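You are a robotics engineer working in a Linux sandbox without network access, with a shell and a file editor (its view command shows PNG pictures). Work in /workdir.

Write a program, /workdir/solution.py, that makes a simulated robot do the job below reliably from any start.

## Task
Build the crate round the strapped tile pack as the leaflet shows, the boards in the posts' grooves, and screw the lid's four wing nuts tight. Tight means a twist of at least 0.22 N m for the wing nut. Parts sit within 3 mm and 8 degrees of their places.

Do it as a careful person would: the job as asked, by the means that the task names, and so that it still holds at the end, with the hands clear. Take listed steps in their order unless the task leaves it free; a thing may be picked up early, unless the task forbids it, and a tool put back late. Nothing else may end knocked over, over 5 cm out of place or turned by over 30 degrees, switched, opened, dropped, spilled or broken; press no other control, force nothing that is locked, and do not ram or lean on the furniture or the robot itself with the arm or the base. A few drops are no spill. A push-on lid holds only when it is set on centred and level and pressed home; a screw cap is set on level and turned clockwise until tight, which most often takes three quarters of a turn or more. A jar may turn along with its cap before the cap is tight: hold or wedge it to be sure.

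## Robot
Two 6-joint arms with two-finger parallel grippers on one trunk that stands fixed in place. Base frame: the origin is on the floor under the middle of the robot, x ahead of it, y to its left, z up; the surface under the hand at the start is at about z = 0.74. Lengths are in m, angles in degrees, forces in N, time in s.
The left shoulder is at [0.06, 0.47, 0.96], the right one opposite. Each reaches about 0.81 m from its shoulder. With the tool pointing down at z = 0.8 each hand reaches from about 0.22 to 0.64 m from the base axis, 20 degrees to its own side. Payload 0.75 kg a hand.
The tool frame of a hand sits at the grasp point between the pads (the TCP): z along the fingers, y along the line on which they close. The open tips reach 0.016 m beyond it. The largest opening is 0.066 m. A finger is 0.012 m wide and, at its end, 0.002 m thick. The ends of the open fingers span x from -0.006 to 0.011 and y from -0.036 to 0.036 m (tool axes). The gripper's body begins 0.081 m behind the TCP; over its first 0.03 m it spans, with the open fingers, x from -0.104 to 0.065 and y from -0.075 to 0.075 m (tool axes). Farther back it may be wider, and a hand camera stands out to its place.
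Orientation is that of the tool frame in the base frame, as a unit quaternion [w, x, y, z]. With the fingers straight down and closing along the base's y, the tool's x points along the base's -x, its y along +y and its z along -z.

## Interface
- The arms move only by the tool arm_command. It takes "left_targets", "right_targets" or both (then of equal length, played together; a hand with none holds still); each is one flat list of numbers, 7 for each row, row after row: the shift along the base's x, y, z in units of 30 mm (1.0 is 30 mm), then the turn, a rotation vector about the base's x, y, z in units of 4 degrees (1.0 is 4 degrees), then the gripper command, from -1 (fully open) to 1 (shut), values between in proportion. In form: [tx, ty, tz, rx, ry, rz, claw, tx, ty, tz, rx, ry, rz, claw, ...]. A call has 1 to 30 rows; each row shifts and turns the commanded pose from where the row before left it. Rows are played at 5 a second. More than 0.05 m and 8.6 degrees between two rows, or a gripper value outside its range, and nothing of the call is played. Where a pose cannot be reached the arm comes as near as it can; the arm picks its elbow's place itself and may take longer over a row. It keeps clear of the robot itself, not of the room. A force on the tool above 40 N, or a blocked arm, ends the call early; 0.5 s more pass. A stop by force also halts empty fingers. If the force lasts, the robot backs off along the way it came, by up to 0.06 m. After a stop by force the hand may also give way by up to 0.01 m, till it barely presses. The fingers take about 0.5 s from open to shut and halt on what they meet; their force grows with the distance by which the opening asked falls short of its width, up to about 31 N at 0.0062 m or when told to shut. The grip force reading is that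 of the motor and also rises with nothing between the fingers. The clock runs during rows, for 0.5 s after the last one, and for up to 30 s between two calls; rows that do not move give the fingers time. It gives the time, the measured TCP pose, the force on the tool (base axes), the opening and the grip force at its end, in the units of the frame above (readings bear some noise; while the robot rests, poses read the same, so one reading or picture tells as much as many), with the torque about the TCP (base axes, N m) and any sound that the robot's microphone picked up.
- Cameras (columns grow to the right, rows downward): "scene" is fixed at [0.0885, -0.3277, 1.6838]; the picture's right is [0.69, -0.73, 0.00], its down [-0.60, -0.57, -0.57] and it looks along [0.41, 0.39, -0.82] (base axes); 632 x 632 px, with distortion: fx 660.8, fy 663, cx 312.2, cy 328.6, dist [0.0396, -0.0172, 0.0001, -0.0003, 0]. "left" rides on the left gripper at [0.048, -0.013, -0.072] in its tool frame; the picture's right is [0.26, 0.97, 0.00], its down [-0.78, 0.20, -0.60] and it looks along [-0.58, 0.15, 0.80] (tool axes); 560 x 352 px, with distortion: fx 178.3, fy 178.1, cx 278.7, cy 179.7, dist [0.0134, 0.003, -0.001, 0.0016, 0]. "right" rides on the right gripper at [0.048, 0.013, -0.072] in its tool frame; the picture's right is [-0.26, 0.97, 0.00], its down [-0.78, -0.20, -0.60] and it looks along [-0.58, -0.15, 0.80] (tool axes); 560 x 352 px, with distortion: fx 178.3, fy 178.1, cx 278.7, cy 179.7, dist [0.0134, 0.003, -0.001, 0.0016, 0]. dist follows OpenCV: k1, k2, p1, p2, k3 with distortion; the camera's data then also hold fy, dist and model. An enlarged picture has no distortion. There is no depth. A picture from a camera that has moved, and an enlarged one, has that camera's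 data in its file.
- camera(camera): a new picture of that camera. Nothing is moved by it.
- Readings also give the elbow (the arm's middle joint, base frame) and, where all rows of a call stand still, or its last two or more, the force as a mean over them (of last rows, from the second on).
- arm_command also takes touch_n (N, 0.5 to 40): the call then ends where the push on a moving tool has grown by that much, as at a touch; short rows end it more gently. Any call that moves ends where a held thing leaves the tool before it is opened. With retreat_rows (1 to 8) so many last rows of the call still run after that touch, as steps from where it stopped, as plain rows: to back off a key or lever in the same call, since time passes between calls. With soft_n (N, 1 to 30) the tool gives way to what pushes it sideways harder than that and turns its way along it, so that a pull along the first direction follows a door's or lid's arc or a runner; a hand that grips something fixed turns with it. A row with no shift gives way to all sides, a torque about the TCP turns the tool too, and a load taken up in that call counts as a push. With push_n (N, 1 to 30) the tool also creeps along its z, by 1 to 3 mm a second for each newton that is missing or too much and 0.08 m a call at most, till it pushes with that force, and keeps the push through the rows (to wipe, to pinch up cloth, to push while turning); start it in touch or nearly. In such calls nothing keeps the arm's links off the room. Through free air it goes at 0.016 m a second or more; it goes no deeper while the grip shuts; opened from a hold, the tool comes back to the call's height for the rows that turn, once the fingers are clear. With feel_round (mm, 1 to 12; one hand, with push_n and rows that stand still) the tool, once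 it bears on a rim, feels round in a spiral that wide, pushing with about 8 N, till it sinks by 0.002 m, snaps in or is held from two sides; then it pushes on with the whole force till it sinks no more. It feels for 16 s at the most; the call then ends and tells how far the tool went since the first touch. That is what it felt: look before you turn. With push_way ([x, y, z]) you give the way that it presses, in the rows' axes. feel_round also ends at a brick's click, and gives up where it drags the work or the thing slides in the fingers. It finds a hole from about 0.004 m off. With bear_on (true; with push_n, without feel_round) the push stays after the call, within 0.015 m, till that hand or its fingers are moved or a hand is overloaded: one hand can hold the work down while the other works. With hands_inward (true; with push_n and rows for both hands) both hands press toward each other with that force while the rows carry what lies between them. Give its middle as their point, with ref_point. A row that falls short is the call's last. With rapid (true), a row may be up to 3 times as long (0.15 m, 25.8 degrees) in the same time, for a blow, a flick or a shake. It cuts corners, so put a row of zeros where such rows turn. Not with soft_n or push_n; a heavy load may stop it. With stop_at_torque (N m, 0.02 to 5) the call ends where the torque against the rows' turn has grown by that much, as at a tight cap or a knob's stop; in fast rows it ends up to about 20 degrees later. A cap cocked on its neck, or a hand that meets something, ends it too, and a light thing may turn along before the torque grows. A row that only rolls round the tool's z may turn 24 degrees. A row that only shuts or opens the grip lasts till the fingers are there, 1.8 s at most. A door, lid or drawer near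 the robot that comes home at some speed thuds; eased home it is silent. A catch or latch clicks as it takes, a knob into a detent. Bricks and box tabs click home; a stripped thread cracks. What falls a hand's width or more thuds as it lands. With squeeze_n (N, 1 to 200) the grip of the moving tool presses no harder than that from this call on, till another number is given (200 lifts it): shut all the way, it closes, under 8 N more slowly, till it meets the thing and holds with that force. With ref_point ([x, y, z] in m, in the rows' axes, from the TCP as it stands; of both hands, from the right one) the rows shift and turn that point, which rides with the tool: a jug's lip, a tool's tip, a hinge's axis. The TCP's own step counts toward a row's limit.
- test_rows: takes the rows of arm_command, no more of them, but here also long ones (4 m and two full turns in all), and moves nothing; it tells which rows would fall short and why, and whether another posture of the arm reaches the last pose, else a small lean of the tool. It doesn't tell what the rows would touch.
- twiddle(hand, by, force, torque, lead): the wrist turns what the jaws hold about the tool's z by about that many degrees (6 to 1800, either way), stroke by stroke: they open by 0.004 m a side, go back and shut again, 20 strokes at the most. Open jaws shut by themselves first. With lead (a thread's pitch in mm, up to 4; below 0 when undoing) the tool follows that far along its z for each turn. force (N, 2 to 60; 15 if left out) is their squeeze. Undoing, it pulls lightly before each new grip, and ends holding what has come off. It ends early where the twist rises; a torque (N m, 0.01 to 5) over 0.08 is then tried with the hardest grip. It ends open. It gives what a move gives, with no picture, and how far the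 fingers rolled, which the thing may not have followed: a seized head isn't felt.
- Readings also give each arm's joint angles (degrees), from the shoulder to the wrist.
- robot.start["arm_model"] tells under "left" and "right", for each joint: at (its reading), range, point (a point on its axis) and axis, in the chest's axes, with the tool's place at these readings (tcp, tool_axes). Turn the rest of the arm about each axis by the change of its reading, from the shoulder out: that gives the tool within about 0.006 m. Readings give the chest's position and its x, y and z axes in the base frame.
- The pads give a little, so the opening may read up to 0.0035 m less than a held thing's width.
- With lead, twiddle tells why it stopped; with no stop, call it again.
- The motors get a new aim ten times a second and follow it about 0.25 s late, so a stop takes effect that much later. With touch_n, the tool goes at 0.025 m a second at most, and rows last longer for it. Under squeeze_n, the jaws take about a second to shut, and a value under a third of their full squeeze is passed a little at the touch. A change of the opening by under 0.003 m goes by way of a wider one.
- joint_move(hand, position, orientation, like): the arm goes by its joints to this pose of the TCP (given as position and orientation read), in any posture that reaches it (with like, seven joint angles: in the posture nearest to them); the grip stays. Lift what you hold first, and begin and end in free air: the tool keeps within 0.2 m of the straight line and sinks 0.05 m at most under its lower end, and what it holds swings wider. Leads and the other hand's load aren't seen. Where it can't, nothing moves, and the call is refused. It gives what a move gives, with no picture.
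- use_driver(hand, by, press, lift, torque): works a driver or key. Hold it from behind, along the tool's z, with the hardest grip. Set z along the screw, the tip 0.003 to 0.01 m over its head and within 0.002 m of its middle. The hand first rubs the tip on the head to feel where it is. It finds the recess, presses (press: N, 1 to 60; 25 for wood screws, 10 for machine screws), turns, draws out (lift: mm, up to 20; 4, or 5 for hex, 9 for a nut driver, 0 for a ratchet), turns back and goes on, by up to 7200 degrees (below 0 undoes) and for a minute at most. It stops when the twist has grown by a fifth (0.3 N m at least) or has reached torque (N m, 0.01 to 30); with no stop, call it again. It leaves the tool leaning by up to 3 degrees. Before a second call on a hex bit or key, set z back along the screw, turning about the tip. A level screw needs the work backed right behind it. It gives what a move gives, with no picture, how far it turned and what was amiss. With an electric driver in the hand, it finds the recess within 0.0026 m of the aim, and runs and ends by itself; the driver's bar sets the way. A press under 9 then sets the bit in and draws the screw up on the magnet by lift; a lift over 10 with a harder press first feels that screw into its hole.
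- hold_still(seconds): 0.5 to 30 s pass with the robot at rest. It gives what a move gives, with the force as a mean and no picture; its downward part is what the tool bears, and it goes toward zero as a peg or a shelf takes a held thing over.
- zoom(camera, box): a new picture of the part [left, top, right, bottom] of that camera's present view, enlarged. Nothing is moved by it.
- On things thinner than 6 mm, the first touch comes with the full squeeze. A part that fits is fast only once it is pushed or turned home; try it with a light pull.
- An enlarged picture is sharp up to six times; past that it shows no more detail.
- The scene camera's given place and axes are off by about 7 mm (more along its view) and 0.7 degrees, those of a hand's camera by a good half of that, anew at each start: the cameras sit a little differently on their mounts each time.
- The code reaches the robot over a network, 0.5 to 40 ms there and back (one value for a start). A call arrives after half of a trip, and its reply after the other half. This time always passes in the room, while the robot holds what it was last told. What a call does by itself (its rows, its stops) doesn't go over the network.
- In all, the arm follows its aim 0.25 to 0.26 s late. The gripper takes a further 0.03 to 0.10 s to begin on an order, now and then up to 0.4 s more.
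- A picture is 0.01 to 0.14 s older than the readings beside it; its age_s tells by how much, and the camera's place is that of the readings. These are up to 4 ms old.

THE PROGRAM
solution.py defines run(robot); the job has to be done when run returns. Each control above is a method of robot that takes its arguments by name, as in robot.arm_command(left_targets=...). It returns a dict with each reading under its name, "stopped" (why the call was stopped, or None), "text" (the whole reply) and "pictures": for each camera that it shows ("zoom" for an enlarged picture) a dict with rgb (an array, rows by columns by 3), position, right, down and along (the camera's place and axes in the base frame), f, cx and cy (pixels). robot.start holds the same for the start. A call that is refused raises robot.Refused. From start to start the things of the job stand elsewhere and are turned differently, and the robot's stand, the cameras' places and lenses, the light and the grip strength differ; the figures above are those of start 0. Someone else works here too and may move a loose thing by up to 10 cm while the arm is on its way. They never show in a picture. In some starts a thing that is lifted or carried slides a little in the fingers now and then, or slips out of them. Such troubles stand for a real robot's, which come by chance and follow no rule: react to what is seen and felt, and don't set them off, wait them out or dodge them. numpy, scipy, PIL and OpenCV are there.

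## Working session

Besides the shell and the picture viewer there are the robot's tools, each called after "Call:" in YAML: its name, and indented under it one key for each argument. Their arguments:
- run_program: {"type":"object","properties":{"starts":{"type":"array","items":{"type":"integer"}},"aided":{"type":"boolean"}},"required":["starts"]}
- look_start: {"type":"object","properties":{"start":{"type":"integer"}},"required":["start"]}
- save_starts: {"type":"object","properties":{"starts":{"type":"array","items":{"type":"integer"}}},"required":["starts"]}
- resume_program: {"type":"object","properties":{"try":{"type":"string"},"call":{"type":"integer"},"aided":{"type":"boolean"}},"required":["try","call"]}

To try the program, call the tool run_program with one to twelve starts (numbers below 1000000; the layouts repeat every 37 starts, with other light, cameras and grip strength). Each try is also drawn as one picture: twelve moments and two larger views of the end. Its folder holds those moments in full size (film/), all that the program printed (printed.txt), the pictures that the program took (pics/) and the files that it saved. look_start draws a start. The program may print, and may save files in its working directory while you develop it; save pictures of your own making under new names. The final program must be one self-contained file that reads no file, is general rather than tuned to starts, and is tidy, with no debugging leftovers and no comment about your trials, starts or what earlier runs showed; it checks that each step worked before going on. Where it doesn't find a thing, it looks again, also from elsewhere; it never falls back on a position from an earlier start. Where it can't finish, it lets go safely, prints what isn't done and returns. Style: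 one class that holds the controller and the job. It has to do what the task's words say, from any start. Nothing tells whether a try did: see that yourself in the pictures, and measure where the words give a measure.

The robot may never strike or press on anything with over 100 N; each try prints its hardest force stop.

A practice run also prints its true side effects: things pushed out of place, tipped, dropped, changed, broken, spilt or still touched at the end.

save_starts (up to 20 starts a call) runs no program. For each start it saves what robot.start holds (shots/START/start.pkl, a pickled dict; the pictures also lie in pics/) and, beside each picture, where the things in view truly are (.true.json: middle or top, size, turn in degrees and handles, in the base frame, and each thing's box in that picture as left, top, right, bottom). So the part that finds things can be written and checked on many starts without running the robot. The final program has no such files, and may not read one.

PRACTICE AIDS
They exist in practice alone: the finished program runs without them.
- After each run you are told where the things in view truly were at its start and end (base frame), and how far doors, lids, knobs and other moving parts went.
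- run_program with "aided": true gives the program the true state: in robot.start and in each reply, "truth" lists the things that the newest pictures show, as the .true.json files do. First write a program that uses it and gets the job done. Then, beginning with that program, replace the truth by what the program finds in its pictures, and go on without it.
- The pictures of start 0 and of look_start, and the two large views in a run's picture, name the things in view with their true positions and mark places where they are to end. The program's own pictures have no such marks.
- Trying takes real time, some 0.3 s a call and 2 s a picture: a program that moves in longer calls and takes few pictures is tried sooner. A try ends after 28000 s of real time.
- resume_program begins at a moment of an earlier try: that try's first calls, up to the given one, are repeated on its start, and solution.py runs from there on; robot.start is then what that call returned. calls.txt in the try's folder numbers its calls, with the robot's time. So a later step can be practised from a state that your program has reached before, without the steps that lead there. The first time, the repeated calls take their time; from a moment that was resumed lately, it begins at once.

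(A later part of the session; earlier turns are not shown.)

```bash
cd /workdir/src; wc *; cat a_geometry* b_shapes*
```

```text
   176    838   5954 a_geometry.py
   166   1327   8583 b_shapes.py
     1      6     50 build.sh
   331   2558  18761 c_vision.py
   205   1484  10464 d_room.py
   272   1675  14461 e_control.py
   201   1402  11966 f_look.py
   363   2705  22566 g_handle.py
   276   1607  15405 h_job.py
  1991  13602 108210 total
"""Builds the tile crate with two soft arms, guided by the hand cameras."""
import contextlib
import functools
import itertools
from types import SimpleNamespace as Record

import cv2
import numpy as np
from scipy.sparse import coo_matrix, csgraph

MM = 0.001
DEG = np.pi / 180
UP = np.array([0.0, 0.0, 1.0])
TABLE = 0.74
HANDS = ("left", "right")
WORK_AREA = np.array([[0.15, -0.7], [0.88, 0.78]])

SHOULDER = {"left": np.array([0.06, 0.47, 0.96]), "right": np.array([0.06, -0.47, 0.96])}
JOINT_SIGNS = {"left": np.array([-1, 1, 1, -1, 1, -1]), "right": np.ones(6)}
UPPER_ARM, FOREARM, HAND_LENGTH, ARM_BEND = 0.30585, 0.3, 0.1997, np.arctan2(0.05955, 0.3)
JOINT_LOW = np.array([-150, -95, 28, -120, 15, -166]) * DEG
JOINT_HIGH = np.array([150, 66, 165, 120, 120, 166]) * DEG
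BENT = 42 * DEG


# ---------------------------------------------------------------- poses and arm kinematics

def rotation(vector):
    return cv2.Rodrigues(np.asarray(vector, float))[0]


def rotation_vector(R):
    """Rotation vector of R, exact also for very small turns."""
    v = np.array([R[2, 1] - R[1, 2], R[0, 2] - R[2, 0], R[1, 0] - R[0, 1]]) / 2
    return v if np.linalg.norm(v) < 1e-3 and np.trace(R) > 0 else cv2.Rodrigues(R)[0].ravel()


def turn_y(a):
    c, s = np.cos(a), np.sin(a)
    return np.array([[c, 0, s], [0, 1, 0], [-s, 0, c]])


def turn_z(a):
    c, s = np.cos(a), np.sin(a)
    return np.array([[c, -s, 0], [s, c, 0], [0, 0, 1]])


def pose(place=(0, 0, 0), R=None):
    T = np.eye(4)
    T[:3, 3] = place
    if R is not None:
        T[:3, :3] = R
    return T


def inverse(T):
    return pose(-T[:3, :3].T @ T[:3, 3], T[:3, :3].T)


def apply(T, points):
    return np.asarray(points) @ T[:3, :3].T + T[:3, 3]


def raised(T, height):
    return pose(UP * height) @ T


def on_table(x, y, yaw):
    return pose([x, y, TABLE], turn_z(yaw))


def yaw_of(T):
    return np.arctan2(T[1, 0], T[0, 0])


def levelled(T, foot=0.0):
    """The pose set upright, that high above the table."""
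    return raised(on_table(*T[:2, 3], yaw_of(T)), foot)


def wrapped(angle, period=2 * np.pi):
    return (angle + period / 2) % period - period / 2


def unit(v):
    return v / np.linalg.norm(v)


def small_pose(x):
    return pose(x[:3], rotation(x[3:]))


def pose_change(T):
    return np.r_[T[:3, 3], rotation_vector(T[:3, :3])]


def between(A, B, share):
    turn = rotation_vector(B[:3, :3] @ A[:3, :3].T)
    return pose(A[:3, 3] + (B[:3, 3] - A[:3, 3]) * share, rotation(turn * share) @ A[:3, :3])


def apart(A, B):
    """Distance and angle between two poses."""
    x = pose_change(inverse(A) @ B)
    return np.linalg.norm(x[:3]), np.linalg.norm(x[3:])


def pointing(place, heading, tilt):
    """Tool pose whose fingers point down, leaning by tilt toward the heading."""
    return pose(place, turn_z(heading) @ turn_y(np.pi - tilt))


def arm_chain(stand, q):
    """Tool pose, elbow, wrist and the six joint axes of the arm whose shoulder has the pose stand."""
    waist = stand[:3, :3] @ turn_z(q[0])
    elbow = stand[:3, 3] + (waist @ turn_y(q[1] + ARM_BEND))[:, 2] * UPPER_ARM
    forearm = waist @ turn_y(q[1] + q[2])
    wrist = elbow + forearm[:, 2] * FOREARM
    rolled = forearm @ turn_z(q[3])
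    R = rolled @ turn_y(q[4]) @ turn_z(q[5])
    axes = np.array([waist[:, 2], waist[:, 1], waist[:, 1], forearm[:, 2], rolled[:, 1], R[:, 2]])
    return pose(wrist + R[:, 2] * HAND_LENGTH, R), elbow, wrist, axes


def tool_at(stand, q):
    return arm_chain(stand, q)[0]


def joints_for(stand, T):
    """Elbow-up joint angles for the tool pose T; the arm is stretched toward a pose that is too far."""
    T = inverse(stand) @ T
    wrist = T[:3, 3] - HAND_LENGTH * T[:3, 2]
    d = min(max(np.linalg.norm(wrist), 0.02), UPPER_ARM + FOREARM - 1e-6)
    lean = np.arctan2(np.hypot(wrist[0], wrist[1]), wrist[2])
    waist = np.arctan2(wrist[1], wrist[0])
    shoulder = lean - np.arccos((UPPER_ARM ** 2 + d * d - FOREARM ** 2) / (2 * UPPER_ARM * d)) - ARM_BEND
    pitch = lean + np.arccos((FOREARM ** 2 + d * d - UPPER_ARM ** 2) / (2 * FOREARM * d))
    M = (turn_z(waist) @ turn_y(pitch)).T @ T[:3, :3]
    return np.array([waist, shoulder, pitch - shoulder, np.arctan2(M[1, 2], M[0, 2]),
                     np.arctan2(np.hypot(M[0, 2], M[1, 2]), M[2, 2]), np.arctan2(M[2, 1], -M[2, 0])])


def within_reach(q):
    return bool(((q > JOINT_LOW) & (q < JOINT_HIGH)).all())


def sag_and_play(q):
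    """How far each joint hangs behind its aim by weight, and how far friction lets it stop to either side of that."""
    T, elbow, wrist, _ = arm_chain(pose(), q)
    at_elbow, at_wrist, at_tool = np.array([elbow, wrist, T[:3, 3]]) @ turn_z(q[0])[:, 0]
    sag = [0, -2.5 * at_wrist - 0.6 * (at_tool - at_wrist), -1.3 * (at_wrist - at_elbow) - 0.5 * (at_tool - at_wrist), 0, 0, 0]
    return np.array(sag) * DEG, np.array([0.14, 0.6 + abs(at_wrist), 0.4, 0.14, 0.28, 0.13]) * DEG


def reading_pose(reply, hand):
    w, *v = reply[hand + "_orientation"]
    return pose(reply[hand + "_position"], rotation(unit(np.array(v)) * 2 * np.arctan2(np.linalg.norm(v), w)))


def reading_joints(reply, hand):
    """Joint angles that agree best with both the angles and the tool pose of a reply."""
    q = np.delete(reply[hand + "_joint angles"], 2) * DEG * JOINT_SIGNS[hand]
    (T, elbow, wrist, axes), read = arm_chain(pose(SHOULDER[hand]), q), reading_pose(reply, hand)
    levers = T[:3, 3] - np.array([SHOULDER[hand]] * 2 + [elbow] + [wrist] * 3)
    slopes = np.vstack([10 * np.cross(axes, levers).T, axes.T, np.eye(6)])
    errors = np.r_[10 * (read - T)[:3, 3], rotation_vector(read[:3, :3] @ T[:3, :3].T), np.zeros(6)]
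    return q + np.linalg.lstsq(slopes, errors, rcond=None)[0]


def claw_for(gap):
    return float(np.clip(1 - 2 * gap / 0.066, -1, 1))


def picture_pose(picture):
    u, _, vt = np.linalg.svd(np.array([picture["right"], picture["down"], picture["along"]]).T)
    return pose(picture["position"], u @ vt)


# ---------------------------------------------------------------- shapes of the parts (given in mm)

def rectangle(x0, x1, y0, y1):
    return [(x0, y0), (x1, y0), (x1, y1), (x0, y1)]


def prism(corners, z0, z1):
    """Edges of an upright prism."""
    sides = list(zip(corners, corners[1:] + corners[:1]))
    return [(*a, z, *b, z) for a, b in sides for z in (z0, z1)] + [(*a, z0, *a, z1) for a in corners]


def circle(x, y, z, radius, count=16):
    """A level circle as short tangents."""
    angles = np.arange(count) * 2 * np.pi / count
    return [(x + radius * c + 0.1 * s, y + radius * s - 0.1 * c, z, x + radius * c - 0.1 * s, y + radius * s + 0.1 * c, z)
            for c, s in zip(np.cos(angles), np.sin(angles))]


def solid(x0, x1, y0, y1, z0, z1):
    return min(x0, x1), min(y0, y1), min(z0, z1), max(x0, x1), max(y0, y1), max(z0, z1)


def box_corners(low, high):
    return np.array(list(itertools.product(*zip(low, high))))


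def measured(points, tangents, solids, rods):
    low, high = solids[:, :3].min(0), solids[:, 3:].max(0)
    return Record(points=points, tangents=tangents, solids=solids, rods=rods, low=low, high=high,
                  centre=(low + high) / 2, radius=np.linalg.norm(high - low) / 2, corners=box_corners(low, high))


def make_shape(edges, solids, spacing, rods=()):
    """Points along the edges with their directions, the solid boxes, and upright cylinders (x, y, z0, z1, r)."""
    edges = np.array(edges, float) * MM
    span = edges[:, 3:] - edges[:, :3]
    length = np.linalg.norm(span, axis=1)
    counts = np.maximum(1, np.round(length / (spacing * MM))).astype(int)
    index = np.repeat(np.arange(len(edges)), counts)
    share = np.concatenate([(np.arange(n) + 0.5) / n for n in counts])
    return measured(edges[index, :3] + span[index] * share[:, None], (span / length[:, None])[index],
                    np.array(solids, float) * MM, np.array(rods, float).reshape(-1, 5) * MM)


def joined(things):
    """One shape from things that stand square to each other; the first one gives the rods."""
    boxes = [apply(thing.T, thing.shape.solids.reshape(-1, 2, 3)) for thing in things]
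    return measured(np.vstack([apply(thing.T, thing.shape.points) for thing in things]),
                    np.vstack([thing.shape.tangents @ thing.T[:3, :3].T for thing in things]),
                    np.vstack([np.c_[box.min(1), box.max(1)] for box in boxes]), things[0].shape.rods)


def base_shape():
    edges = (prism(rectangle(-100, 100, -80, 80), 16.5, 27.9) + prism(rectangle(-58.5, 58.5, -21, 21), 28, 43.8)
             + prism(rectangle(-50.7, 50.7, -13.1, 13.1), 28, 43.8))
    solids, rods = [solid(-100, 100, -80, 80, 16.5, 27.9)], []
    for a in (-1, 1):
        edges += prism(rectangle(a * 59.6, a * 92.3, -79.8, 79.8), 0, 16.5)
        solids += [solid(a * 59.6, a * 92.3, -79.8, 79.8, 0, 16.5), solid(-58.5, 58.5, a * 13.1, a * 21, 27, 43.8),
                   solid(a * 50.7, a * 58.5, -21, 21, 27, 43.8)]
        for b in (-1, 1):
            x, y = 75 * a, 55 * b
            bracket = [(-8, 15.7), (15.7, 15.7), (15.7, -8), (18.4, -8), (18.4, 18.4), (-8, 18.4)]
            edges += prism([(x + a * u, y + b * v) for u, v in bracket], 28, 35.5) + circle(x, y, 151, 3, 8)
            solids += [solid(x - 2.6, x + 2.6, y - 2.6, y + 2.6, 28, 150.9),
                       solid(x - 8 * a, x + 18.4 * a, y + 15.7 * b, y + 18.4 * b, 27, 35.5),
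                       solid(x + 15.7 * a, x + 18.4 * a, y - 8 * b, y + 18.4 * b, 27, 35.5)]
            rods.append((x, y, 28, 149, 3.7))
    return make_shape(edges, solids, 3, rods)


def rod_end_shape(x, y):
    """The end of one of the base's rods, which stands out above the lid."""
    return make_shape(circle(x, y, 151, 3, 24), [solid(x - 2.6, x + 2.6, y - 2.6, y + 2.6, 140, 150.9)], 1, [(x, y, 140, 149.5, 3.7)])


def post_shape():
    """The grooves are in the +x and +y faces."""
    corners = [(-15, -15), (15, -15), (15, -4.6), (8, -4.6), (8, 4.6), (15, 4.6),
               (15, 15), (4.6, 15), (4.6, 8), (-4.6, 8), (-4.6, 15), (-15, 15)]
    edges = prism(corners, 0, 104) + circle(0, 0, 104, 4.5) + circle(0, 0, 0, 4.5)
    return make_shape(edges, [solid(-15, 8, -15, 8, 0, 104), solid(-15, 15, -15, -4.6, 0, 104),
                              solid(-15, -4.6, -15, 15, 0, 104), solid(4.6, 15, 4.6, 15, 0, 104)], 2.5)


def notches_shape():
    """The edges on a post's top that tell its four sides apart."""
    ends = [(15, -4.6, 8, -4.6), (8, -4.6, 8, 4.6), (8, 4.6, 15, 4.6), (-15, -4.6, -15, 4.6)]
    edges = [edge for x0, y0, x1, y1 in ends for edge in ((x0, y0, 104, x1, y1, 104), (y0, x0, 104, y1, x1, 104))]
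    return make_shape(edges, [solid(-15, 15, -15, 15, 102, 104)], 1)


def board_shape(length, chamfer=1.2):
    low, high = np.array([-length / 2, -4, 0]), np.array([length / 2, 4, 52])
    edges, solids = [], []
    for inset in chamfer * (1 - np.eye(3)):
        corners = box_corners(low + inset, high - inset)
        edges += [(*a, *b) for a, b in itertools.combinations(corners, 2) if (a != b).sum() == 1 and inset[a != b] > 0]
        solids.append((*corners[0], *corners[-1]))
    return make_shape(edges, solids, 2.5)


def rack_shape():
    """The stretch of a rack that holds one board."""
    solids = [solid(-30, 30, -20, 20, 0, 8), solid(-30, 30, -10.6, -4.6, 0, 22), solid(-30, 30, 4.6, 10.6, 0, 22)]
    return make_shape(prism(rectangle(-30, 30, -20, 20), 0, 8), solids, 4)


def pack_shape():
    edges = prism(rectangle(-49.3, 49.3, -11.7, 11.7), 0, 99.7)
    for x in (-30, -22, 22, 30):
        edges += [(x, -12, 100, x, 12, 100), (x, -12, 0, x, -12, 100), (x, 12, 0, x, 12, 100)]
    return make_shape(edges, [solid(-49.3, 49.3, -11.7, 11.7, 0, 99.7)], 3)


def lid_shape():
    edges = prism(rectangle(-94.8, 94.8, -74.8, 74.8), 0.2, 7.9) + prism(rectangle(-34.5, 34.5, -10.8, 10.8), 8, 31.7)
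    for x, y in itertools.product((-75, 75), (-55, 55)):
        edges += circle(x, y, 8, 4.9)
    return make_shape(edges, [solid(-94.8, 94.8, -74.8, 74.8, 0.2, 7.9), solid(-34.5, 34.5, -10.8, 10.8, 7, 31.7)], 3)


def nut_shape():
    """The wings stand out along x."""
    edges, solids = circle(0, 0, 8.5, 4.25, 20) + circle(0, 0, 8.5, 8.9, 28), [solid(-6.3, 6.3, -6.3, 6.3, 0, 8.4)]
    wing = [(6.3, 8.5), (12.5, 19.7), (17, 19.7), (19, 16), (19, 10)]
    for a in (-1, 1):
        edges += [(a * x0, y, z0, a * x1, y, z1) for (x0, z0), (x1, z1) in zip(wing, wing[1:]) for y in (-2.1, 2.1)]
        edges += [(a * 19, -2.1, 16, a * 19, 2.1, 16)]
        solids += [solid(a * 6.4, a * 12.5, -2.1, 2.1, 3, 9.5), solid(a * 12.5, a * 17, -2.1, 2.1, 7, 19.7),
                   solid(a * 10, a * 19, -2.1, 2.1, 9, 15), solid(-3, 3, 0, a * 8.3, 0, 8.4)]
    return make_shape(edges, solids, 1.2)


def leaflet_shape():
    def on_face(y, up):
        return up * 0.52, y, up * 0.854

    edges = [(*on_face(-y, up), *on_face(y, up)) for y, up in ((211, 1), (203, 96), (203, 184), (203, 271), (211, 301))]
    edges += [(*on_face(y, 0), *on_face(y, 301)) for y in (-211, 211)]
    return make_shape(edges, [solid(up * 0.52 + 2, 313 - up * 0.52, -210, 210, 0, up * 0.854) for up in range(10, 299, 16)], 8)


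def plate_shape():
    """The robot's own plate, which carries the arms, in the base frame."""
    return make_shape([(180, -600, 835, 180, 600, 835)], [solid(0, 181, -600, 600, 760, 836)], 100)


@functools.lru_cache(maxsize=None)
def gripper_shape(opening):
    """The gripper in the tool's axes, with the fingers that many mm apart."""
    profile = [(16, -3, 8, 2), (8, -6, 9, 6), (0, -9, 10, 10), (-10, -14, 12.5, 15), (-20, -19, 15, 20),
               (-30, -24, 18, 25), (-42, -31, 27, 28), (-56, -31, 27, 28), (-73, -25, 19, 28)]
    levels = np.r_[np.arange(16, -32, -4), -37, -44, -56, -73]
    x0, x1, thick = (np.interp(-levels, [-row[0] for row in profile], [row[k] for row in profile]) for k in (1, 2, 3))
    solids = [solid(x0[k], x1[k], side * opening / 2, side * (opening / 2 + thick[k]), levels[k], levels[k - 1])
              for k in range(1, len(levels)) for side in (-1, 1)]
    edges = [edge for box in solids for edge in prism(rectangle(box[0], box[3], box[1], box[4]), box[2], box[5])[1:8:2]]
    body = [solid(-26, 18, -75, 75, -100, -73), solid(15, 66, -25, 25, -95, -73), solid(-43, 20, -32, 32, -230, -100),
            solid(-116, -40, -28, 28, -140, -97)]
    for x0, y0, z0, x1, y1, z1 in body:
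        edges += prism(rectangle(x0, x1, y0, y1), z0, z1) + [(x, y0, z1, x, y1, z1) for x in np.arange(x0 + 11, x1, 11)]
    return make_shape(edges, solids + body, 7)
```

```bash
cd /workdir/src; cat c_vision* d_room*
```

```text
# ---------------------------------------------------------------- fitting shapes to pictures

def make_view(picture, camera, screens=(), doubt=None):
    """An undistorted picture with its gradients, the camera's pose and its doubt, and the things that hide parts of it."""
    lab = cv2.cvtColor(picture["rgb"].astype(np.float32) / 255, cv2.COLOR_RGB2Lab)
    gx, gy = gradients(lab)
    return Record(rgb=picture["rgb"], lab=lab, gx=gx, gy=gy, camera=camera, doubt=doubt, screens=list(screens),
                  focal=picture["f"], middle=np.array([picture["cx"], picture["cy"]]), size=np.array(lab.shape[1::-1]))


def gradients(lab):
    smooth = cv2.GaussianBlur(lab, (0, 0), 0.6)
    return cv2.Sobel(smooth, -1, 1, 0, scale=1 / 8), cv2.Sobel(smooth, -1, 0, 1, scale=1 / 8)


def pixels(view, points):
    """Pixels of points that are given in the camera's axes."""
    return view.middle + view.focal * points[..., :2] / np.maximum(points[..., 2:], 1e-3)


def blocked(points, eye, solids, shrink):
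    """Which sight lines from the eye to the points pass through one of the boxes."""
    ray = points - eye
    ray[np.abs(ray) < 1e-9] = 1e-9
    t0 = (solids[None, :, :3] + shrink - eye) / ray[:, None]
    t1 = (solids[None, :, 3:] - shrink - eye) / ray[:, None]
    near, far = np.minimum(t0, t1).max(2), np.maximum(t0, t1).min(2)
    return ((near < far) & (near < 1) & (near > 0)).any(1)


def outline(shape, eye):
    """Edge points and directions of a shape, with the flanks of its cylinders as seen from the eye."""
    points, tangents = [shape.points], [shape.tangents]
    for x, y, z0, z1, radius in shape.rods:
        way = eye[:2] - [x, y]
        flank = np.arccos(min(radius / np.hypot(*way), 1))
        heights = np.arange(z1 - MM, z0, -2.5 * MM)
        for a in np.arctan2(way[1], way[0]) + np.array([-flank, flank]):
            points.append(np.c_[np.tile([x + radius * np.cos(a), y + radius * np.sin(a)], (len(heights), 1)), heights])
            tangents.append(np.tile(UP, (len(heights), 1)))
    return np.vstack(points), np.vstack(tangents)


def seen_edges(view, shape, T, others=()):
    """The edge points of a shape at T that the view shows: their places, pixels and normals in the picture."""
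    M = inverse(view.camera) @ T
    eye = inverse(M)[:3, 3]
    points, tangents = outline(shape, eye)
    local = apply(M, points)
    uv = pixels(view, local)
    along = pixels(view, local + tangents @ M[:3, :3].T * 1e-4) - uv
    length = np.linalg.norm(along, axis=1) + 1e-12
    keep = (local[:, 2] > 0.01) & (uv > 2).all(1) & (uv < view.size - 3).all(1)
    keep &= length * local[:, 2] > 0.15e-4 * view.focal
    keep[keep] = ~blocked(points[keep], eye, shape.solids, 0.15 * MM)
    for other in itertools.chain(view.screens, others):
        N = inverse(other.T) @ T
        start, end = apply(N, eye), apply(N, shape.centre)
        share = np.clip((other.shape.centre - start) @ (end - start) / ((end - start) @ (end - start)), 0, 1)
        if np.linalg.norm(start + share * (end - start) - other.shape.centre) < other.shape.radius + shape.radius:
            keep[keep] = ~blocked(apply(N, points[keep]), start, other.shape.solids, 0.0)
    normals = np.c_[-along[:, 1], along[:, 0]] / length[:, None]
    return Record(points=points[keep], local=local[keep], uv=uv[keep], normals=normals[keep], R=M[:3, :3])


def edge_peaks(view, seen, reach):
    """Offsets and strengths of the picture's edges along the normals of the seen points."""
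    steps = np.arange(-reach - 1, reach + 2)
    grid = (seen.uv[:, None] + seen.normals[:, None] * steps[None, :, None]).astype(np.float32)
    gx, gy = (cv2.remap(g, grid, None, cv2.INTER_LINEAR) for g in (view.gx, view.gy))
    nx, ny = seen.normals[:, 0, None, None], seen.normals[:, 1, None, None]
    across, along = np.linalg.norm(gx * nx + gy * ny, axis=2), np.linalg.norm(gy * nx - gx * ny, axis=2)
    before, here, after = across[:, :-2], across[:, 1:-1], across[:, 2:]
    peak = (here >= before) & (here > after)
    offsets = steps[1:-1] + np.where(peak, 0.5 * (before - after) / np.minimum(before - 2 * here + after, -1e-6), 0)
    strength = np.maximum(here - 1.5 * along[:, 1:-1], 0) * peak
    return offsets, strength ** 2 / (strength ** 2 + 4)


def edge_matches(view, thing, others, reach):
    """The edges within reach of a thing's outline, and how the outline moves with the thing and with the camera."""
    seen = seen_edges(view, thing.shape, thing.T, others)
    if not len(seen.points):
        return None
    n, local = seen.normals, seen.local
    slope = np.c_[n, -(n * local[:, :2]).sum(1) / local[:, 2]] * view.focal / local[:, 2:]
    own, scale = slope @ seen.R, view.focal / np.median(local[:, 2])
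    width = int(np.clip(np.ceil(reach * scale), 2, 40))
    offset, strength = edge_peaks(view, seen, width)
    levers, facing = seen.points - thing.shape.centre, own[:, :2] ** 2 / (own ** 2).sum(1, keepdims=True)
    return Record(by_thing=np.c_[own, np.cross(levers, own)], offset=offset, strength=strength,
                  sides=np.c_[facing * (levers[:, :2] > 0), facing * (levers[:, :2] < 0)],
                  by_camera=-np.c_[slope, np.cross(local, slope)], width=width, blur=max(0.8, 0.25 * MM * scale))


def fit_things(views, things, reaches=(4, 2, 1, 0.6), others=()):
    """Moves things, and the cameras that are in doubt, until the things' edges lie on those of the views.

    A thing's spread is how far it may lie from where it was: three shifts and three turns about its middle, in its own
    axes. Each fit has the pose, the count of its edge points in view, the share of them that were found (score), that
    share on its weakest side, and the information matrix.
    """
    fits = [Record(shape=thing.shape, T=thing.T) for thing in things]
    views = [Record(**vars(view)) for view in views]
    doubt = next((view.doubt for view in views if view.doubt is not None), np.ones(6))
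    stiffness = 1 / np.concatenate([thing.spread for thing in things] + [doubt]) ** 2
    moved = np.zeros(len(stiffness))
    for reach in reaches:
        matches = []
        for view, (k, fit) in itertools.product(views, enumerate(fits)):
            match = edge_matches(view, fit, [*others, *fits[:k], *fits[k + 1:]], reach * MM)
            if match:
                match.thing, match.J = k, np.zeros((len(match.offset), len(moved)))
                match.J[:, 6 * k:6 * k + 6] = match.by_thing
                match.J[:, -6:] = match.by_camera * (view.doubt is not None)
                matches.append(match)
        x = np.zeros(len(moved))
        for narrowing in np.geomspace(0.6, 0.15, 6):
            information, pull = np.diag(stiffness), -stiffness * moved
            for m in matches:
                sigma = max(0.5, m.width * narrowing)
                weight = m.strength * np.exp(-(m.offset - (m.J @ x)[:, None]) ** 2 / (2 * sigma ** 2))
                total = weight.sum(1)
                trust = total / (total + 0.3) / (4 * sigma ** 2)
                information += m.J.T @ (m.J * trust[:, None])
                pull += m.J.T @ (trust * (weight * m.offset).sum(1) / (total + 1e-9))
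            x = np.linalg.solve(information, pull)
        moved += x
        for fit, step in zip(fits, x.reshape(-1, 6)):
            fit.T = fit.T @ pose(fit.shape.centre) @ small_pose(step) @ pose(-fit.shape.centre)
        for view in views:
            view.camera = view.camera @ small_pose(x[-6:] * (view.doubt is not None))
    for k, fit in enumerate(fits):
        own = [m for m in matches if m.thing == k]
        found = np.concatenate([[], *((m.strength * np.exp(-(m.offset - (m.J @ x)[:, None]) ** 2 / (2 * m.blur ** 2))).max(1) for m in own)])
        sides = np.vstack([np.zeros((0, 4)), *(m.sides for m in own)])
        fit.count, fit.score, fit.weakest = len(found), found.sum() / max(len(found), 1), (found @ sides / (sides.sum(0) + 1)).min()
        fit.information, fit.views = information[6 * k:6 * k + 6, 6 * k:6 * k + 6], views
    return fits


def fit_shape(views, shape, T, spread, reaches=(4, 2, 1, 0.6), others=()):
    return fit_things(views, [Record(shape=shape, T=T, spread=spread)], reaches, others)[0]


def best_fit(views, shape, starts, spread, reaches, others=(), good=0.58):
    """The best of the fits from several poses; that from the first is taken if it is good or nearly the best."""
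    first = fit_shape(views, shape, starts[0], spread, reaches, others)
    if first.score > good:
        return first
    rest = max((fit_shape(views, shape, T, spread, reaches, others) for T in starts[1:]), key=lambda fit: fit.score, default=first)
    return rest if rest.score > first.score + 0.06 else first


def round_about(T, distance):
    """A pose, and eight more at that distance round it on the level."""
    return [T] + [pose(distance * turn_z(k * np.pi / 4)[0]) @ T for k in range(8)]


def spread_of(shift, height, tilt, yaw):
    """A spread from mm and degrees."""
    return np.array([shift * MM, shift * MM, height * MM, tilt * DEG, tilt * DEG, yaw * DEG])


def edge_layers(gx, gy, blur):
    """For eight directions, how much more edge there is near each pixel than round about."""
    layers, xx, xy, yy = [], (gx * gx).sum(2), (gx * gy).sum(2), (gy * gy).sum(2)
    for k in range(8):
        c, s = np.float32(np.cos(k * np.pi / 8)), np.float32(np.sin(k * np.pi / 8))
        across = np.clip(c * c * xx + 2 * c * s * xy + s * s * yy, 0, xx + yy)
        g = np.maximum(np.sqrt(across) - 1.5 * np.sqrt(xx + yy - across), 0)
        edge = cv2.GaussianBlur(cv2.dilate(g * g / (g * g + 9), np.ones((3, 3))), (0, 0), blur)
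        layers.append(edge - 0.7 * cv2.blur(edge, (31, 31)))
    return np.array(layers)


def layer_of(normals):
    return np.round(np.arctan2(normals[:, 1], normals[:, 0]) / (np.pi / 8)).astype(int) % 8


def slid_poses(view, shape, T, radius, others=(), count=3):
    """The poses, turned about the camera by up to radius pixels, at which the shape lies best on the picture."""
    seen = seen_edges(view, shape, T, others)
    if not len(seen.points):
        return []
    layers = np.pad(edge_layers(view.gx, view.gy, 2.0), ((0, 0), (radius, radius), (radius, radius)))
    votes = np.zeros((2 * radius + 1,) * 2, np.float32)
    for (u, v), k in zip(np.round(seen.uv).astype(int), layer_of(seen.normals)):
        votes += layers[k, v:v + 2 * radius + 1, u:u + 2 * radius + 1]
    rows, columns = np.nonzero(votes == cv2.dilate(votes, np.ones((9, 9))))
    start, poses = seen.uv.mean(0) - view.middle, []
    for i in np.argsort(-votes[rows, columns])[:count]:
        end = start + [columns[i] - radius, rows[i] - radius]
        turn = np.cross(unit(np.r_[start, view.focal]), unit(np.r_[end, view.focal]))
        poses.append(view.camera @ pose(R=rotation(turn)) @ inverse(view.camera) @ T)
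    return poses


# ---------------------------------------------------------------- searching pictures for parts

def make_kind(shape, number, period, cell, least, colour=None, spots=(), foot=0.0, heading=0.0):
    """A kind of part: how many there are, the turn after which it looks the same, and how it is recognised.

    cell is the grain of the search in mm, least the lowest score that counts, spots are places of the given colour.
    """
    return Record(shape=shape, number=number, period=period * DEG, cell=cell * MM, least=least, colour=colour,
                  spots=np.array(spots, float).reshape(-1, 3) * MM, foot=foot * MM, heading=heading)


KINDS = {
    "base": make_kind(base_shape(), 1, 180, 2.5, 0.45, "wood", [(0, 50, 28), (0, -50, 28)]),
    "leaflet": make_kind(leaflet_shape(), 1, 60, 5, 0.35),
    "lid": make_kind(lid_shape(), 1, 180, 2.5, 0.45, "wood", [(60, 0, 8), (-60, 0, 8)]),
    "pack": make_kind(pack_shape(), 1, 180, 1.5, 0.4, "green", [(12, 0, 100), (-12, 0, 100)]),
    "post": make_kind(post_shape(), 4, 360, 1, 0.45, "wood", [(-9, -9, 104), (10, -10, 104), (-10, 10, 104)]),
    "long board": make_kind(board_shape(132), 4, 180, 1.3, 0.33, "wood", [(x, 0, 52) for x in (-58, -20, 20, 58)], 8),
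    "short board": make_kind(board_shape(92), 4, 180, 1.3, 0.33, "wood", [(x, 0, 52) for x in (-38, 0, 38)], 8),
    "nut": make_kind(nut_shape(), 4, 180, 0.9, 0.3, "grey", [(0, 0, 8.5), (0, 6, 8.5), (0, -6, 8.5)]),
}
BASE, RACK, PLATE, NOTCHES = KINDS["base"].shape, rack_shape(), plate_shape(), notches_shape()
CRATE = make_shape(prism(rectangle(-100, 100, -80, 80), 0, 170), [solid(-100, 100, -80, 80, 0, 170)], 10)


def colour_mask(lab, colour):
    richness = np.hypot(lab[..., 1], lab[..., 2]) / (lab[..., 0] + 16)
    if colour == "wood":
        return (richness > 0.24) & (lab[..., 2] > lab[..., 1])
    return lab[..., 1] < -1 if colour == "green" else richness < 0.27


def top_edges(shape, cell):
    """The level edges that show from above, thinned out, as points and normals for each of the main heights."""
    p, boxes = shape.points[:, None], shape.solids
    under = ((p[..., :2] > boxes[:, :2] - 0.5 * MM) & (p[..., :2] < boxes[:, 3:5] + 0.5 * MM)).all(2)
    keep = (np.abs(shape.tangents[:, 2]) < 0.01) & ~(under & (boxes[:, 5] > p[..., 2] + 2 * MM)).any(1)
    points, normals = shape.points[keep], shape.tangents[keep] @ turn_z(np.pi / 2)
    levels = np.round(points[:, 2] / (2 * cell))
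    heights, counts = np.unique(levels, return_counts=True)
    stride = int(np.ceil(len(points) / 90))
    return [(points[levels == z][::stride], normals[levels == z][::stride]) for z in heights[counts > 0.1 * len(points)]]


def from_above(view, image, height, low, cell, size):
    """What the picture shows of a level plane, on a grid whose columns and rows run along x and y."""
    M = inverse(view.camera)
    K = np.array([[view.focal, 0, view.middle[0]], [0, view.focal, view.middle[1]], [0, 0, 1]])
    H = K @ np.c_[M[:3, :2] * cell, apply(M, [*low, height])]
    return cv2.warpPerspective(image, H, size, flags=cv2.INTER_LINEAR | cv2.WARP_INVERSE_MAP)


def likely_poses(view, kind, area, taken=(), count=8):
    """The places and turns on the table, within an area (low and high corner), where the view looks most like the kind."""
    shape, cell, z = kind.shape, kind.cell, TABLE + kind.foot
    rays = np.c_[(box_corners((0, 0), view.size) - view.middle) / view.focal, np.ones(4)] @ view.camera[:3, :3].T
    spots = view.camera[:2, 3] + rays[:, :2] * (view.camera[2, 3] - z) / np.maximum(-rays[:, 2:], 0.05)
    low, high = np.maximum(area[0], spots.min(0) - 0.05), np.minimum(area[1], spots.max(0) + 0.05)
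    if (high - low).min() < 4 * cell:
        return []
    border = int(np.hypot(*np.maximum(shape.high, -shape.low)[:2]) / cell) + 2
    columns, rows = ((high - low) / cell).astype(int).tolist()
    grid = (low - border * cell, cell, (columns + 2 * border, rows + 2 * border))
    shrink = cell * view.focal / np.linalg.norm(view.camera[:3, 3] - [*(low + high) / 2, z])
    lab = cv2.GaussianBlur(view.lab, (0, 0), max(0.3, 0.4 * shrink))

    def shifted(image, points):
        return [image[..., v:v + rows:2, u:u + columns:2] for u, v in np.round(points[:, :2] / cell).astype(int) + border]

    templates = []
    for points, normals in top_edges(shape, cell):
        inside = cv2.erode(from_above(view, np.ones(lab.shape[:2], np.uint8), z + points[0, 2], *grid), np.ones((7, 7)))
        gx, gy = (g * inside[..., None] for g in gradients(from_above(view, lab, z + points[0, 2], *grid)))
        templates.append((points, normals, edge_layers(gx, gy, 1.0)))
    free = np.ones(grid[2][::-1], np.uint8)
    if kind.colour:
        painted = colour_mask(from_above(view, lab, z + kind.spots[0, 2], *grid), kind.colour)
        free = cv2.dilate(painted.astype(np.uint8), np.ones((3, 3)))
    for thing in taken:
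        footprint = (apply(thing.T, thing.shape.corners)[:, :2] - grid[0]) / cell
        cv2.fillConvexPoly(free, cv2.convexHull(footprint.astype(np.int32)), 0)
    yaws = kind.heading + np.linspace(-0.5, 0.5, int(kind.period * border / 2.5), endpoint=False) * kind.period
    best, best_yaw = np.zeros((2, (rows + 1) // 2, (columns + 1) // 2), np.float32)
    for yaw in yaws:
        R, votes = turn_z(yaw).T, np.zeros_like(best)
        for points, normals, layers in templates:
            for piece, k in zip(shifted(layers, points @ R), layer_of(normals @ R)):
                votes += piece[k]
        for piece in shifted(free, kind.spots @ R):
            votes *= piece
        best_yaw[votes > best] = yaw
        best = np.maximum(best, votes)
    floor = max(0.4 * best.max(), 0.1 * sum(len(points) for points, _, _ in templates))
    v, u = np.nonzero((best == cv2.dilate(best, np.ones((7, 7)))) & (best > floor))
    return [raised(on_table(*(low + 2 * cell * np.array([u[i], v[i]])), best_yaw[v[i], u[i]]), kind.foot)
            for i in np.argsort(-best[v, u])[:count]]


def overlapping(a, b):
    """Whether the middle or an end of one thing lies over the footprint of the other."""
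    for one, other in ((a, b), (b, a)):
        probes = one.shape.centre + np.outer([-0.3, 0, 0.3], [one.shape.high[0] - one.shape.low[0], 0, 0])
        p = apply(inverse(other.T) @ one.T, probes)[:, :2]
        if ((p > other.shape.low[:2] - 4 * MM) & (p < other.shape.high[:2] + 4 * MM)).all(1).any():
            return True
    return False


def find_parts(view, kind, number, area, known=(), slack=1.0):
    """Up to that many places, apart from the known things, where a part of the kind may stand; the likeliest first.

    slack widens the heights and tilts allowed, for cameras whose poses are less sure.
    """
    spread, grain = spread_of(8, 1.5 * slack, 0.4 * slack, 8), kind.cell / MM
    fits = [fit_shape([view], kind.shape, T, spread, (3 * grain * slack, 3 * grain, 2 * grain, grain, 0.6), known)
            for T in likely_poses(view, kind, area, known, number + 3)]
    chosen, size = [], len(kind.shape.points)
    for fit in sorted(fits, key=lambda fit: -fit.score * fit.count / (fit.count + 0.1 * size)):
        if fit.score > 0.7 * kind.least and fit.count > 0.15 * size and not any(overlapping(fit, other) for other in [*known, *chosen]):
            chosen.append(fit)
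    return chosen[:number]


def closest_fit(view, kind, starts, others, reaches):
    """The fit of a part that stands at about one of the poses or, if it is a post, is turned from there by quarter turns."""
    fit = best_fit([view], kind.shape, starts, spread_of(4, 1, 0.5, 4), reaches, others)
    if kind is KINDS["post"]:
        turns = [fit.T @ pose(R=turn_z(k * np.pi / 2)) for k in range(4)]
        T = max(turns, key=lambda T: fit_shape([view], NOTCHES, T, spread_of(0.2, 0.2, 0.1, 0.3), (0.6,), others).score)
        fit = fit_shape([view], kind.shape, T, spread_of(2, 1, 0.5, 2), reaches[-2:], others)
    return fit


# ---------------------------------------------------------------- room to move, holds and seats

MAP_CORNER, MAP_SIZE = np.array([0.0, -0.9]), (1100, 1800)
TIGHT, ROOMY, WIDE = (2, 1.5), (4, 2), (16, 18)
HAND_BALLS = np.array([(0, -30, -20), (0, 30, -20), (0, -50, -85), (0, 50, -85), (40, 0, -85), (-85, 0, -118),
                       (-10, 0, -130), (-10, 0, -190)]) * MM
PAD, FINGERTIP = np.array([2, 0, 8]) * MM, np.array([8, 0, 16]) * MM
RELEASE = 7 * MM
STROKE = np.array([-75, 145]) * DEG
TWIST = 0.31
SPANNER, WING_LAG = 21.5 * MM, 49 * DEG
QUICK_STROKES = 9
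CAMERA_DOUBT = spread_of(2, 2, 0.4, 0.4)


def height_map(things, margins):
    """The height of what stands on each square millimetre of the table, grown sideways and upward by the margins."""
    heights, pieces = np.full(MAP_SIZE, TABLE, np.float32), []
    for thing in things:
        pieces += [(apply(thing.T, box_corners(box[:3], box[3:])), margins[0]) for box in thing.shape.solids]
        pieces += [(apply(thing.T, [(x, y, z1)] * 2), margins[0] + r / MM) for x, y, _, z1, r in thing.shape.rods]
    for corners, margin in sorted(pieces, key=lambda piece: piece[0][:, 2].max()):
        hull = cv2.convexHull(np.round((corners[:, :2] - MAP_CORNER) / MM).astype(np.int32)[:, ::-1].copy())
        cv2.fillConvexPoly(heights, hull, float(corners[:, 2].max()))
        cv2.polylines(heights, [hull], True, float(corners[:, 2].max()), int(2 * margin))
    return heights + margins[1] * MM


def room_map(things, front):
    """How far each square millimetre of the table is from the things and from the line x = front."""
    free = height_map(things, (1, 0)) < TABLE + MM
    free[:int((front - MAP_CORNER[0]) / MM)] = False
    return cv2.distanceTransform(free.astype(np.uint8), cv2.DIST_L2, 5) * MM


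def looked_up(chart, points):
    cells = np.clip(np.round((points[..., :2] - MAP_CORNER) / MM).astype(int), 0, np.array(MAP_SIZE) - 1)
    return chart[cells[..., 0], cells[..., 1]]


def rise_to_clear(heights, points):
    """How far the points have to rise to be above the map; less than zero where they are."""
    return float((looked_up(heights, points) - points[:, 2]).max())


def spread_on_table(places, points):
    """Where points lie that ride on things at the given places (x, y, yaw)."""
    x, y, yaw = np.moveaxis(places, -1, 0)[..., None]
    c, s = np.cos(yaw), np.sin(yaw)
    return np.stack([x + c * points[:, 0] - s * points[:, 1], y + s * points[:, 0] + c * points[:, 1]], axis=-1)


def footprint(shape, spacing=0.016):
    """Points all over the patch of table that a shape covers."""
    return np.array(list(itertools.product(*(np.linspace(low, high, int((high - low) / spacing) + 2)
                                             for low, high in zip(shape.low[:2], shape.high[:2])))))


def cheapest_paths(tolls, start):
    """Costs from the start to all cells of a grid with a toll for each cell, and the cell before each on the way."""
    cells, links = np.arange(tolls.size).reshape(tolls.shape), []
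    for step in list(itertools.product((-1, 0, 1), repeat=tolls.ndim))[:3 ** tolls.ndim // 2]:
        a, b = (cells[tuple(slice(max(way * d, 0), n + min(way * d, 0)) for d, n in zip(step, tolls.shape))].ravel() for way in (1, -1))
        costs = (tolls.flat[a] + tolls.flat[b]) / 2 * np.linalg.norm(step)
        links.append(np.array([costs, a, b])[:, costs < np.inf])
    costs, a, b = np.hstack(links)
    graph = coo_matrix((costs, (a.astype(int), b.astype(int))), (tolls.size,) * 2)
    return csgraph.dijkstra(graph, directed=False, indices=start, return_predecessors=True)


def without(things, *left_out):
    return [thing for thing in things if not any(thing is other for other in left_out)]


def built_on(T, parts):
    """Seated parts as things, for a base that has the pose T."""
    return [Record(shape=part.shape, T=T @ part.seat, spread=spread_of(2, 1, 0.5, 2)) for part in parts]


def arm_points(stand, q, gap, load=None):
    """Points on the gripper, on the underside of the forearm, and on a load that is given in the tool's axes."""
    T, elbow, wrist, axes = arm_chain(stand, q)
    forearm = np.linspace(wrist, elbow, 12)[:, None] + np.outer([-0.03, 0, 0.03], axes[1]) - 0.04 * UP
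    points = gripper_shape(round(gap / MM)).points
    return np.vstack([apply(T, points if load is None else np.vstack([points, load])), forearm.reshape(-1, 3)])


def arm_balls(stand, q):
    """Middles of balls, 4 cm in radius, that cover an arm from the elbow on."""
    T, elbow, wrist, _ = arm_chain(stand, q)
    return np.vstack([apply(T, HAND_BALLS), np.linspace(wrist, elbow, 6)])


def swept_balls(arm, goals):
    return np.vstack([arm_balls(arm.stand, joints_for(arm.stand, goal)) for goal in goals])


def room_between(balls, others):
    return np.linalg.norm(balls[:, None] - others, axis=2).min() - 0.08


def make_holds(places, headings, width, opening, heavy=False):
    """Ways to hold a part: the tool's pose in the part's axes, leaning about the line on which the fingers close."""
    return [Record(G=pointing(np.array(place) * MM, heading * DEG, tilt * DEG) @ pose(-PAD), width=width * MM,
                   opening=opening * MM, tilt=tilt, heavy=heavy, square=None,
                   cost=abs(tilt) / 30 + (tilt / 45) ** 2 + (abs(place[0]) + place[2] - places[0][2]) / 25 + 0.3 * (tilt < 0))
            for place in places for heading in headings for tilt in range(-60, 61, 10)]


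def aslant(hold, angle):
    """A hold that leans sideways by some degrees, for a part that is too far for the square one."""
    G = raised(hold.G @ pose(PAD, rotation([angle * DEG, 0, 0])) @ pose(-PAD), min(abs(angle) * 0.3, 4) * MM)
    return Record(G=G, width=hold.width, opening=hold.opening + abs(angle) * 0.35 * MM, tilt=hold.tilt, heavy=hold.heavy,
                  square=hold, cost=hold.cost + abs(angle) / 4)


HOLDS = {
    "pack": make_holds([(0, 0, 82)], (0, 180), 23.5, 42, heavy=True),
    "post": make_holds([(0, 0, 72), (0, 0, 87)], (0, 90, 180, 270), 30, 46),
    "long board": make_holds([(x, 0, 41) for x in (-40, -20, 0, 20, 40)], (0, 180), 8, 24),
    "short board": make_holds([(x, 0, 41) for x in (-24, -12, 0, 12, 24)], (0, 180), 8, 24),
    "lid": make_holds([(0, 0, 22)], (0, 180), 21.6, 40),
    "nut": (make_holds([(0, -1, 13)], [90], 38, 52) + make_holds([(0, 1, 13)], [270], 38, 52)
            + make_holds([(-15.5, 0, 16.5), (15.5, 0, 16.5)], (0, 180), 4.2, 26)),
}
CORNERS = [(-75, -55), (75, -55), (75, 55), (-75, 55)]
LID_SPOTS = np.array([(0, 45, 140), (0, -45, 140), (66, 0, 140), (-66, 0, 140)]) * MM
PRESS_SPOTS = np.array([*itertools.product((-45, 0, 45), (-62, 62), [140]), *itertools.product((-82, 82), (-22, 22), [140])]) * MM
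ROD_HOLDS = [Record(G=pointing(np.array([*corner, 130]) * MM, heading * DEG, tilt * DEG) @ pose(-PAD), width=7.4 * MM,
                    opening=28 * MM, heavy=False, square=None, cost=tilt / 60, corner=(corner[0] * MM, corner[1] * MM))
             for corner in CORNERS for heading in range(0, 360, 20) for tilt in range(0, 61, 15)]


FEET = {name: np.array(points) * MM for name, points in {
    "pack": [(-49, 0, 0), (49, 0, 0)], "post": [(0, 0, 0)], "long board": [(-64, 0, 0), (64, 0, 0)],
    "short board": [(-44, 0, 0), (44, 0, 0)], "lid": [(-75, -55, 0), (75, -55, 0), (75, 55, 0), (-75, 55, 0)], "nut": [(0, 0, 0)]}.items()}


def easiest_first(ways):
    return sorted((way for way in ways if way.cost < np.inf), key=lambda way: way.cost)


def stretch_cost(elbow):
    """How awkward an arm is whose elbow is bent no more than that."""
    return np.maximum(0.0, 55 - elbow / DEG) / 15 + (np.maximum(0.0, 44 - elbow / DEG) / 4) ** 2


def least_costs(ways, poses):
    """For each pose of a part and each way of holding it, a cost that it cannot be cheaper than."""
    costs = []
    for way in ways:
        wrist = (way.hold.square or way.hold).G @ [0, 0, -HAND_LENGTH, 1]
        spans = np.linalg.norm((poses @ wrist)[:, :3] + 0.045 * UP - way.arm.stand[:3, 3], axis=1)
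        elbows = ARM_BEND + np.arccos(np.clip((spans ** 2 - UPPER_ARM ** 2 - FOREARM ** 2) / (2 * UPPER_ARM * FOREARM), -1, 1))
        costs.append(way.cost + (way.hold.square or way.hold).cost + np.where(elbows > JOINT_LOW[2], stretch_cost(elbows), np.inf))
    return np.array(costs).T


def clearing(part, hold):
    """How far above a hold the tool has its fingertips well clear of the part's top."""
    return apply(part.T, part.shape.corners)[:, 2].max() - apply(part.T @ hold.G, PAD)[2] + 0.017


def gripping(arm, hold):
    return arm.gap > 1.2 * MM and abs(arm.gap - hold.width + MM) < 3.5 * MM


def burdened(arm):
    return arm.held is not None and arm.hold.heavy


def standing_hold(arm):
    """The tool's pose in the axes of its part, raised where the fingertips would reach below the part's foot."""
    G = inverse(arm.grip)
    return raised(G, max(0, 3 * MM - apply(G, gripper_shape(round(arm.gap / MM)).points)[:, 2].min()))


def centred(grip, hold):
    """A part's pose in the tool's axes, once the closing fingers have squared it up between them."""
    normal = grip[:3, :3] @ hold.G[:3, 1]
    squared = pose(PAD) @ pose(R=rotation(np.cross(normal, [0, 1, 0]))) @ pose(-PAD) @ grip
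    return pose([0, -apply(squared, hold.G[:3, 3])[1], 0]) @ squared


def make_seat(kind, place, yaws, mouth, play, hover=18, fall=0, bite=2.5):
    """A part's place in the crate, in mm.

    mouth is the height at which the part begins to be guided, bite how far below that it surely is, play how far off it
    may come to the mouth, and fall how far it may slide down by itself.
    """
    return Record(kind=kind, poses=[pose(np.array(place) * MM, turn_z(yaw * DEG)) for yaw in yaws],
                  mouth=mouth * MM, play=play * MM, hover=hover * MM, fall=fall * MM, bite=bite * MM)


STEPS = [
    ("the tile pack", [make_seat("pack", (0, 0, 28), (0, 180), 44, 1.3)]),
    ("the posts", [make_seat("post", (*corner, 28), [90 * k], 151, 0.9) for k, corner in enumerate(CORNERS)]),
    *((name, [make_seat("short board", (x, 0, z), (90, 270), 132, 1.0, 30, 55) for x in (-75, 75)]
       + [make_seat("long board", (0, y, z), (0, 180), 132, 1.0, 30, 55) for y in (-55, 55)])
      for name, z in (("the lower boards", 28), ("the upper boards", 80))),
    ("the lid", [make_seat("lid", (0, 0, 132), (0, 180), 151, 1.0)]),
    ("the wing nuts", [make_seat("nut", (*corner, 140), range(0, 360, 15), 151, 0.8, bite=1.3) for corner in CORNERS]),
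]
```

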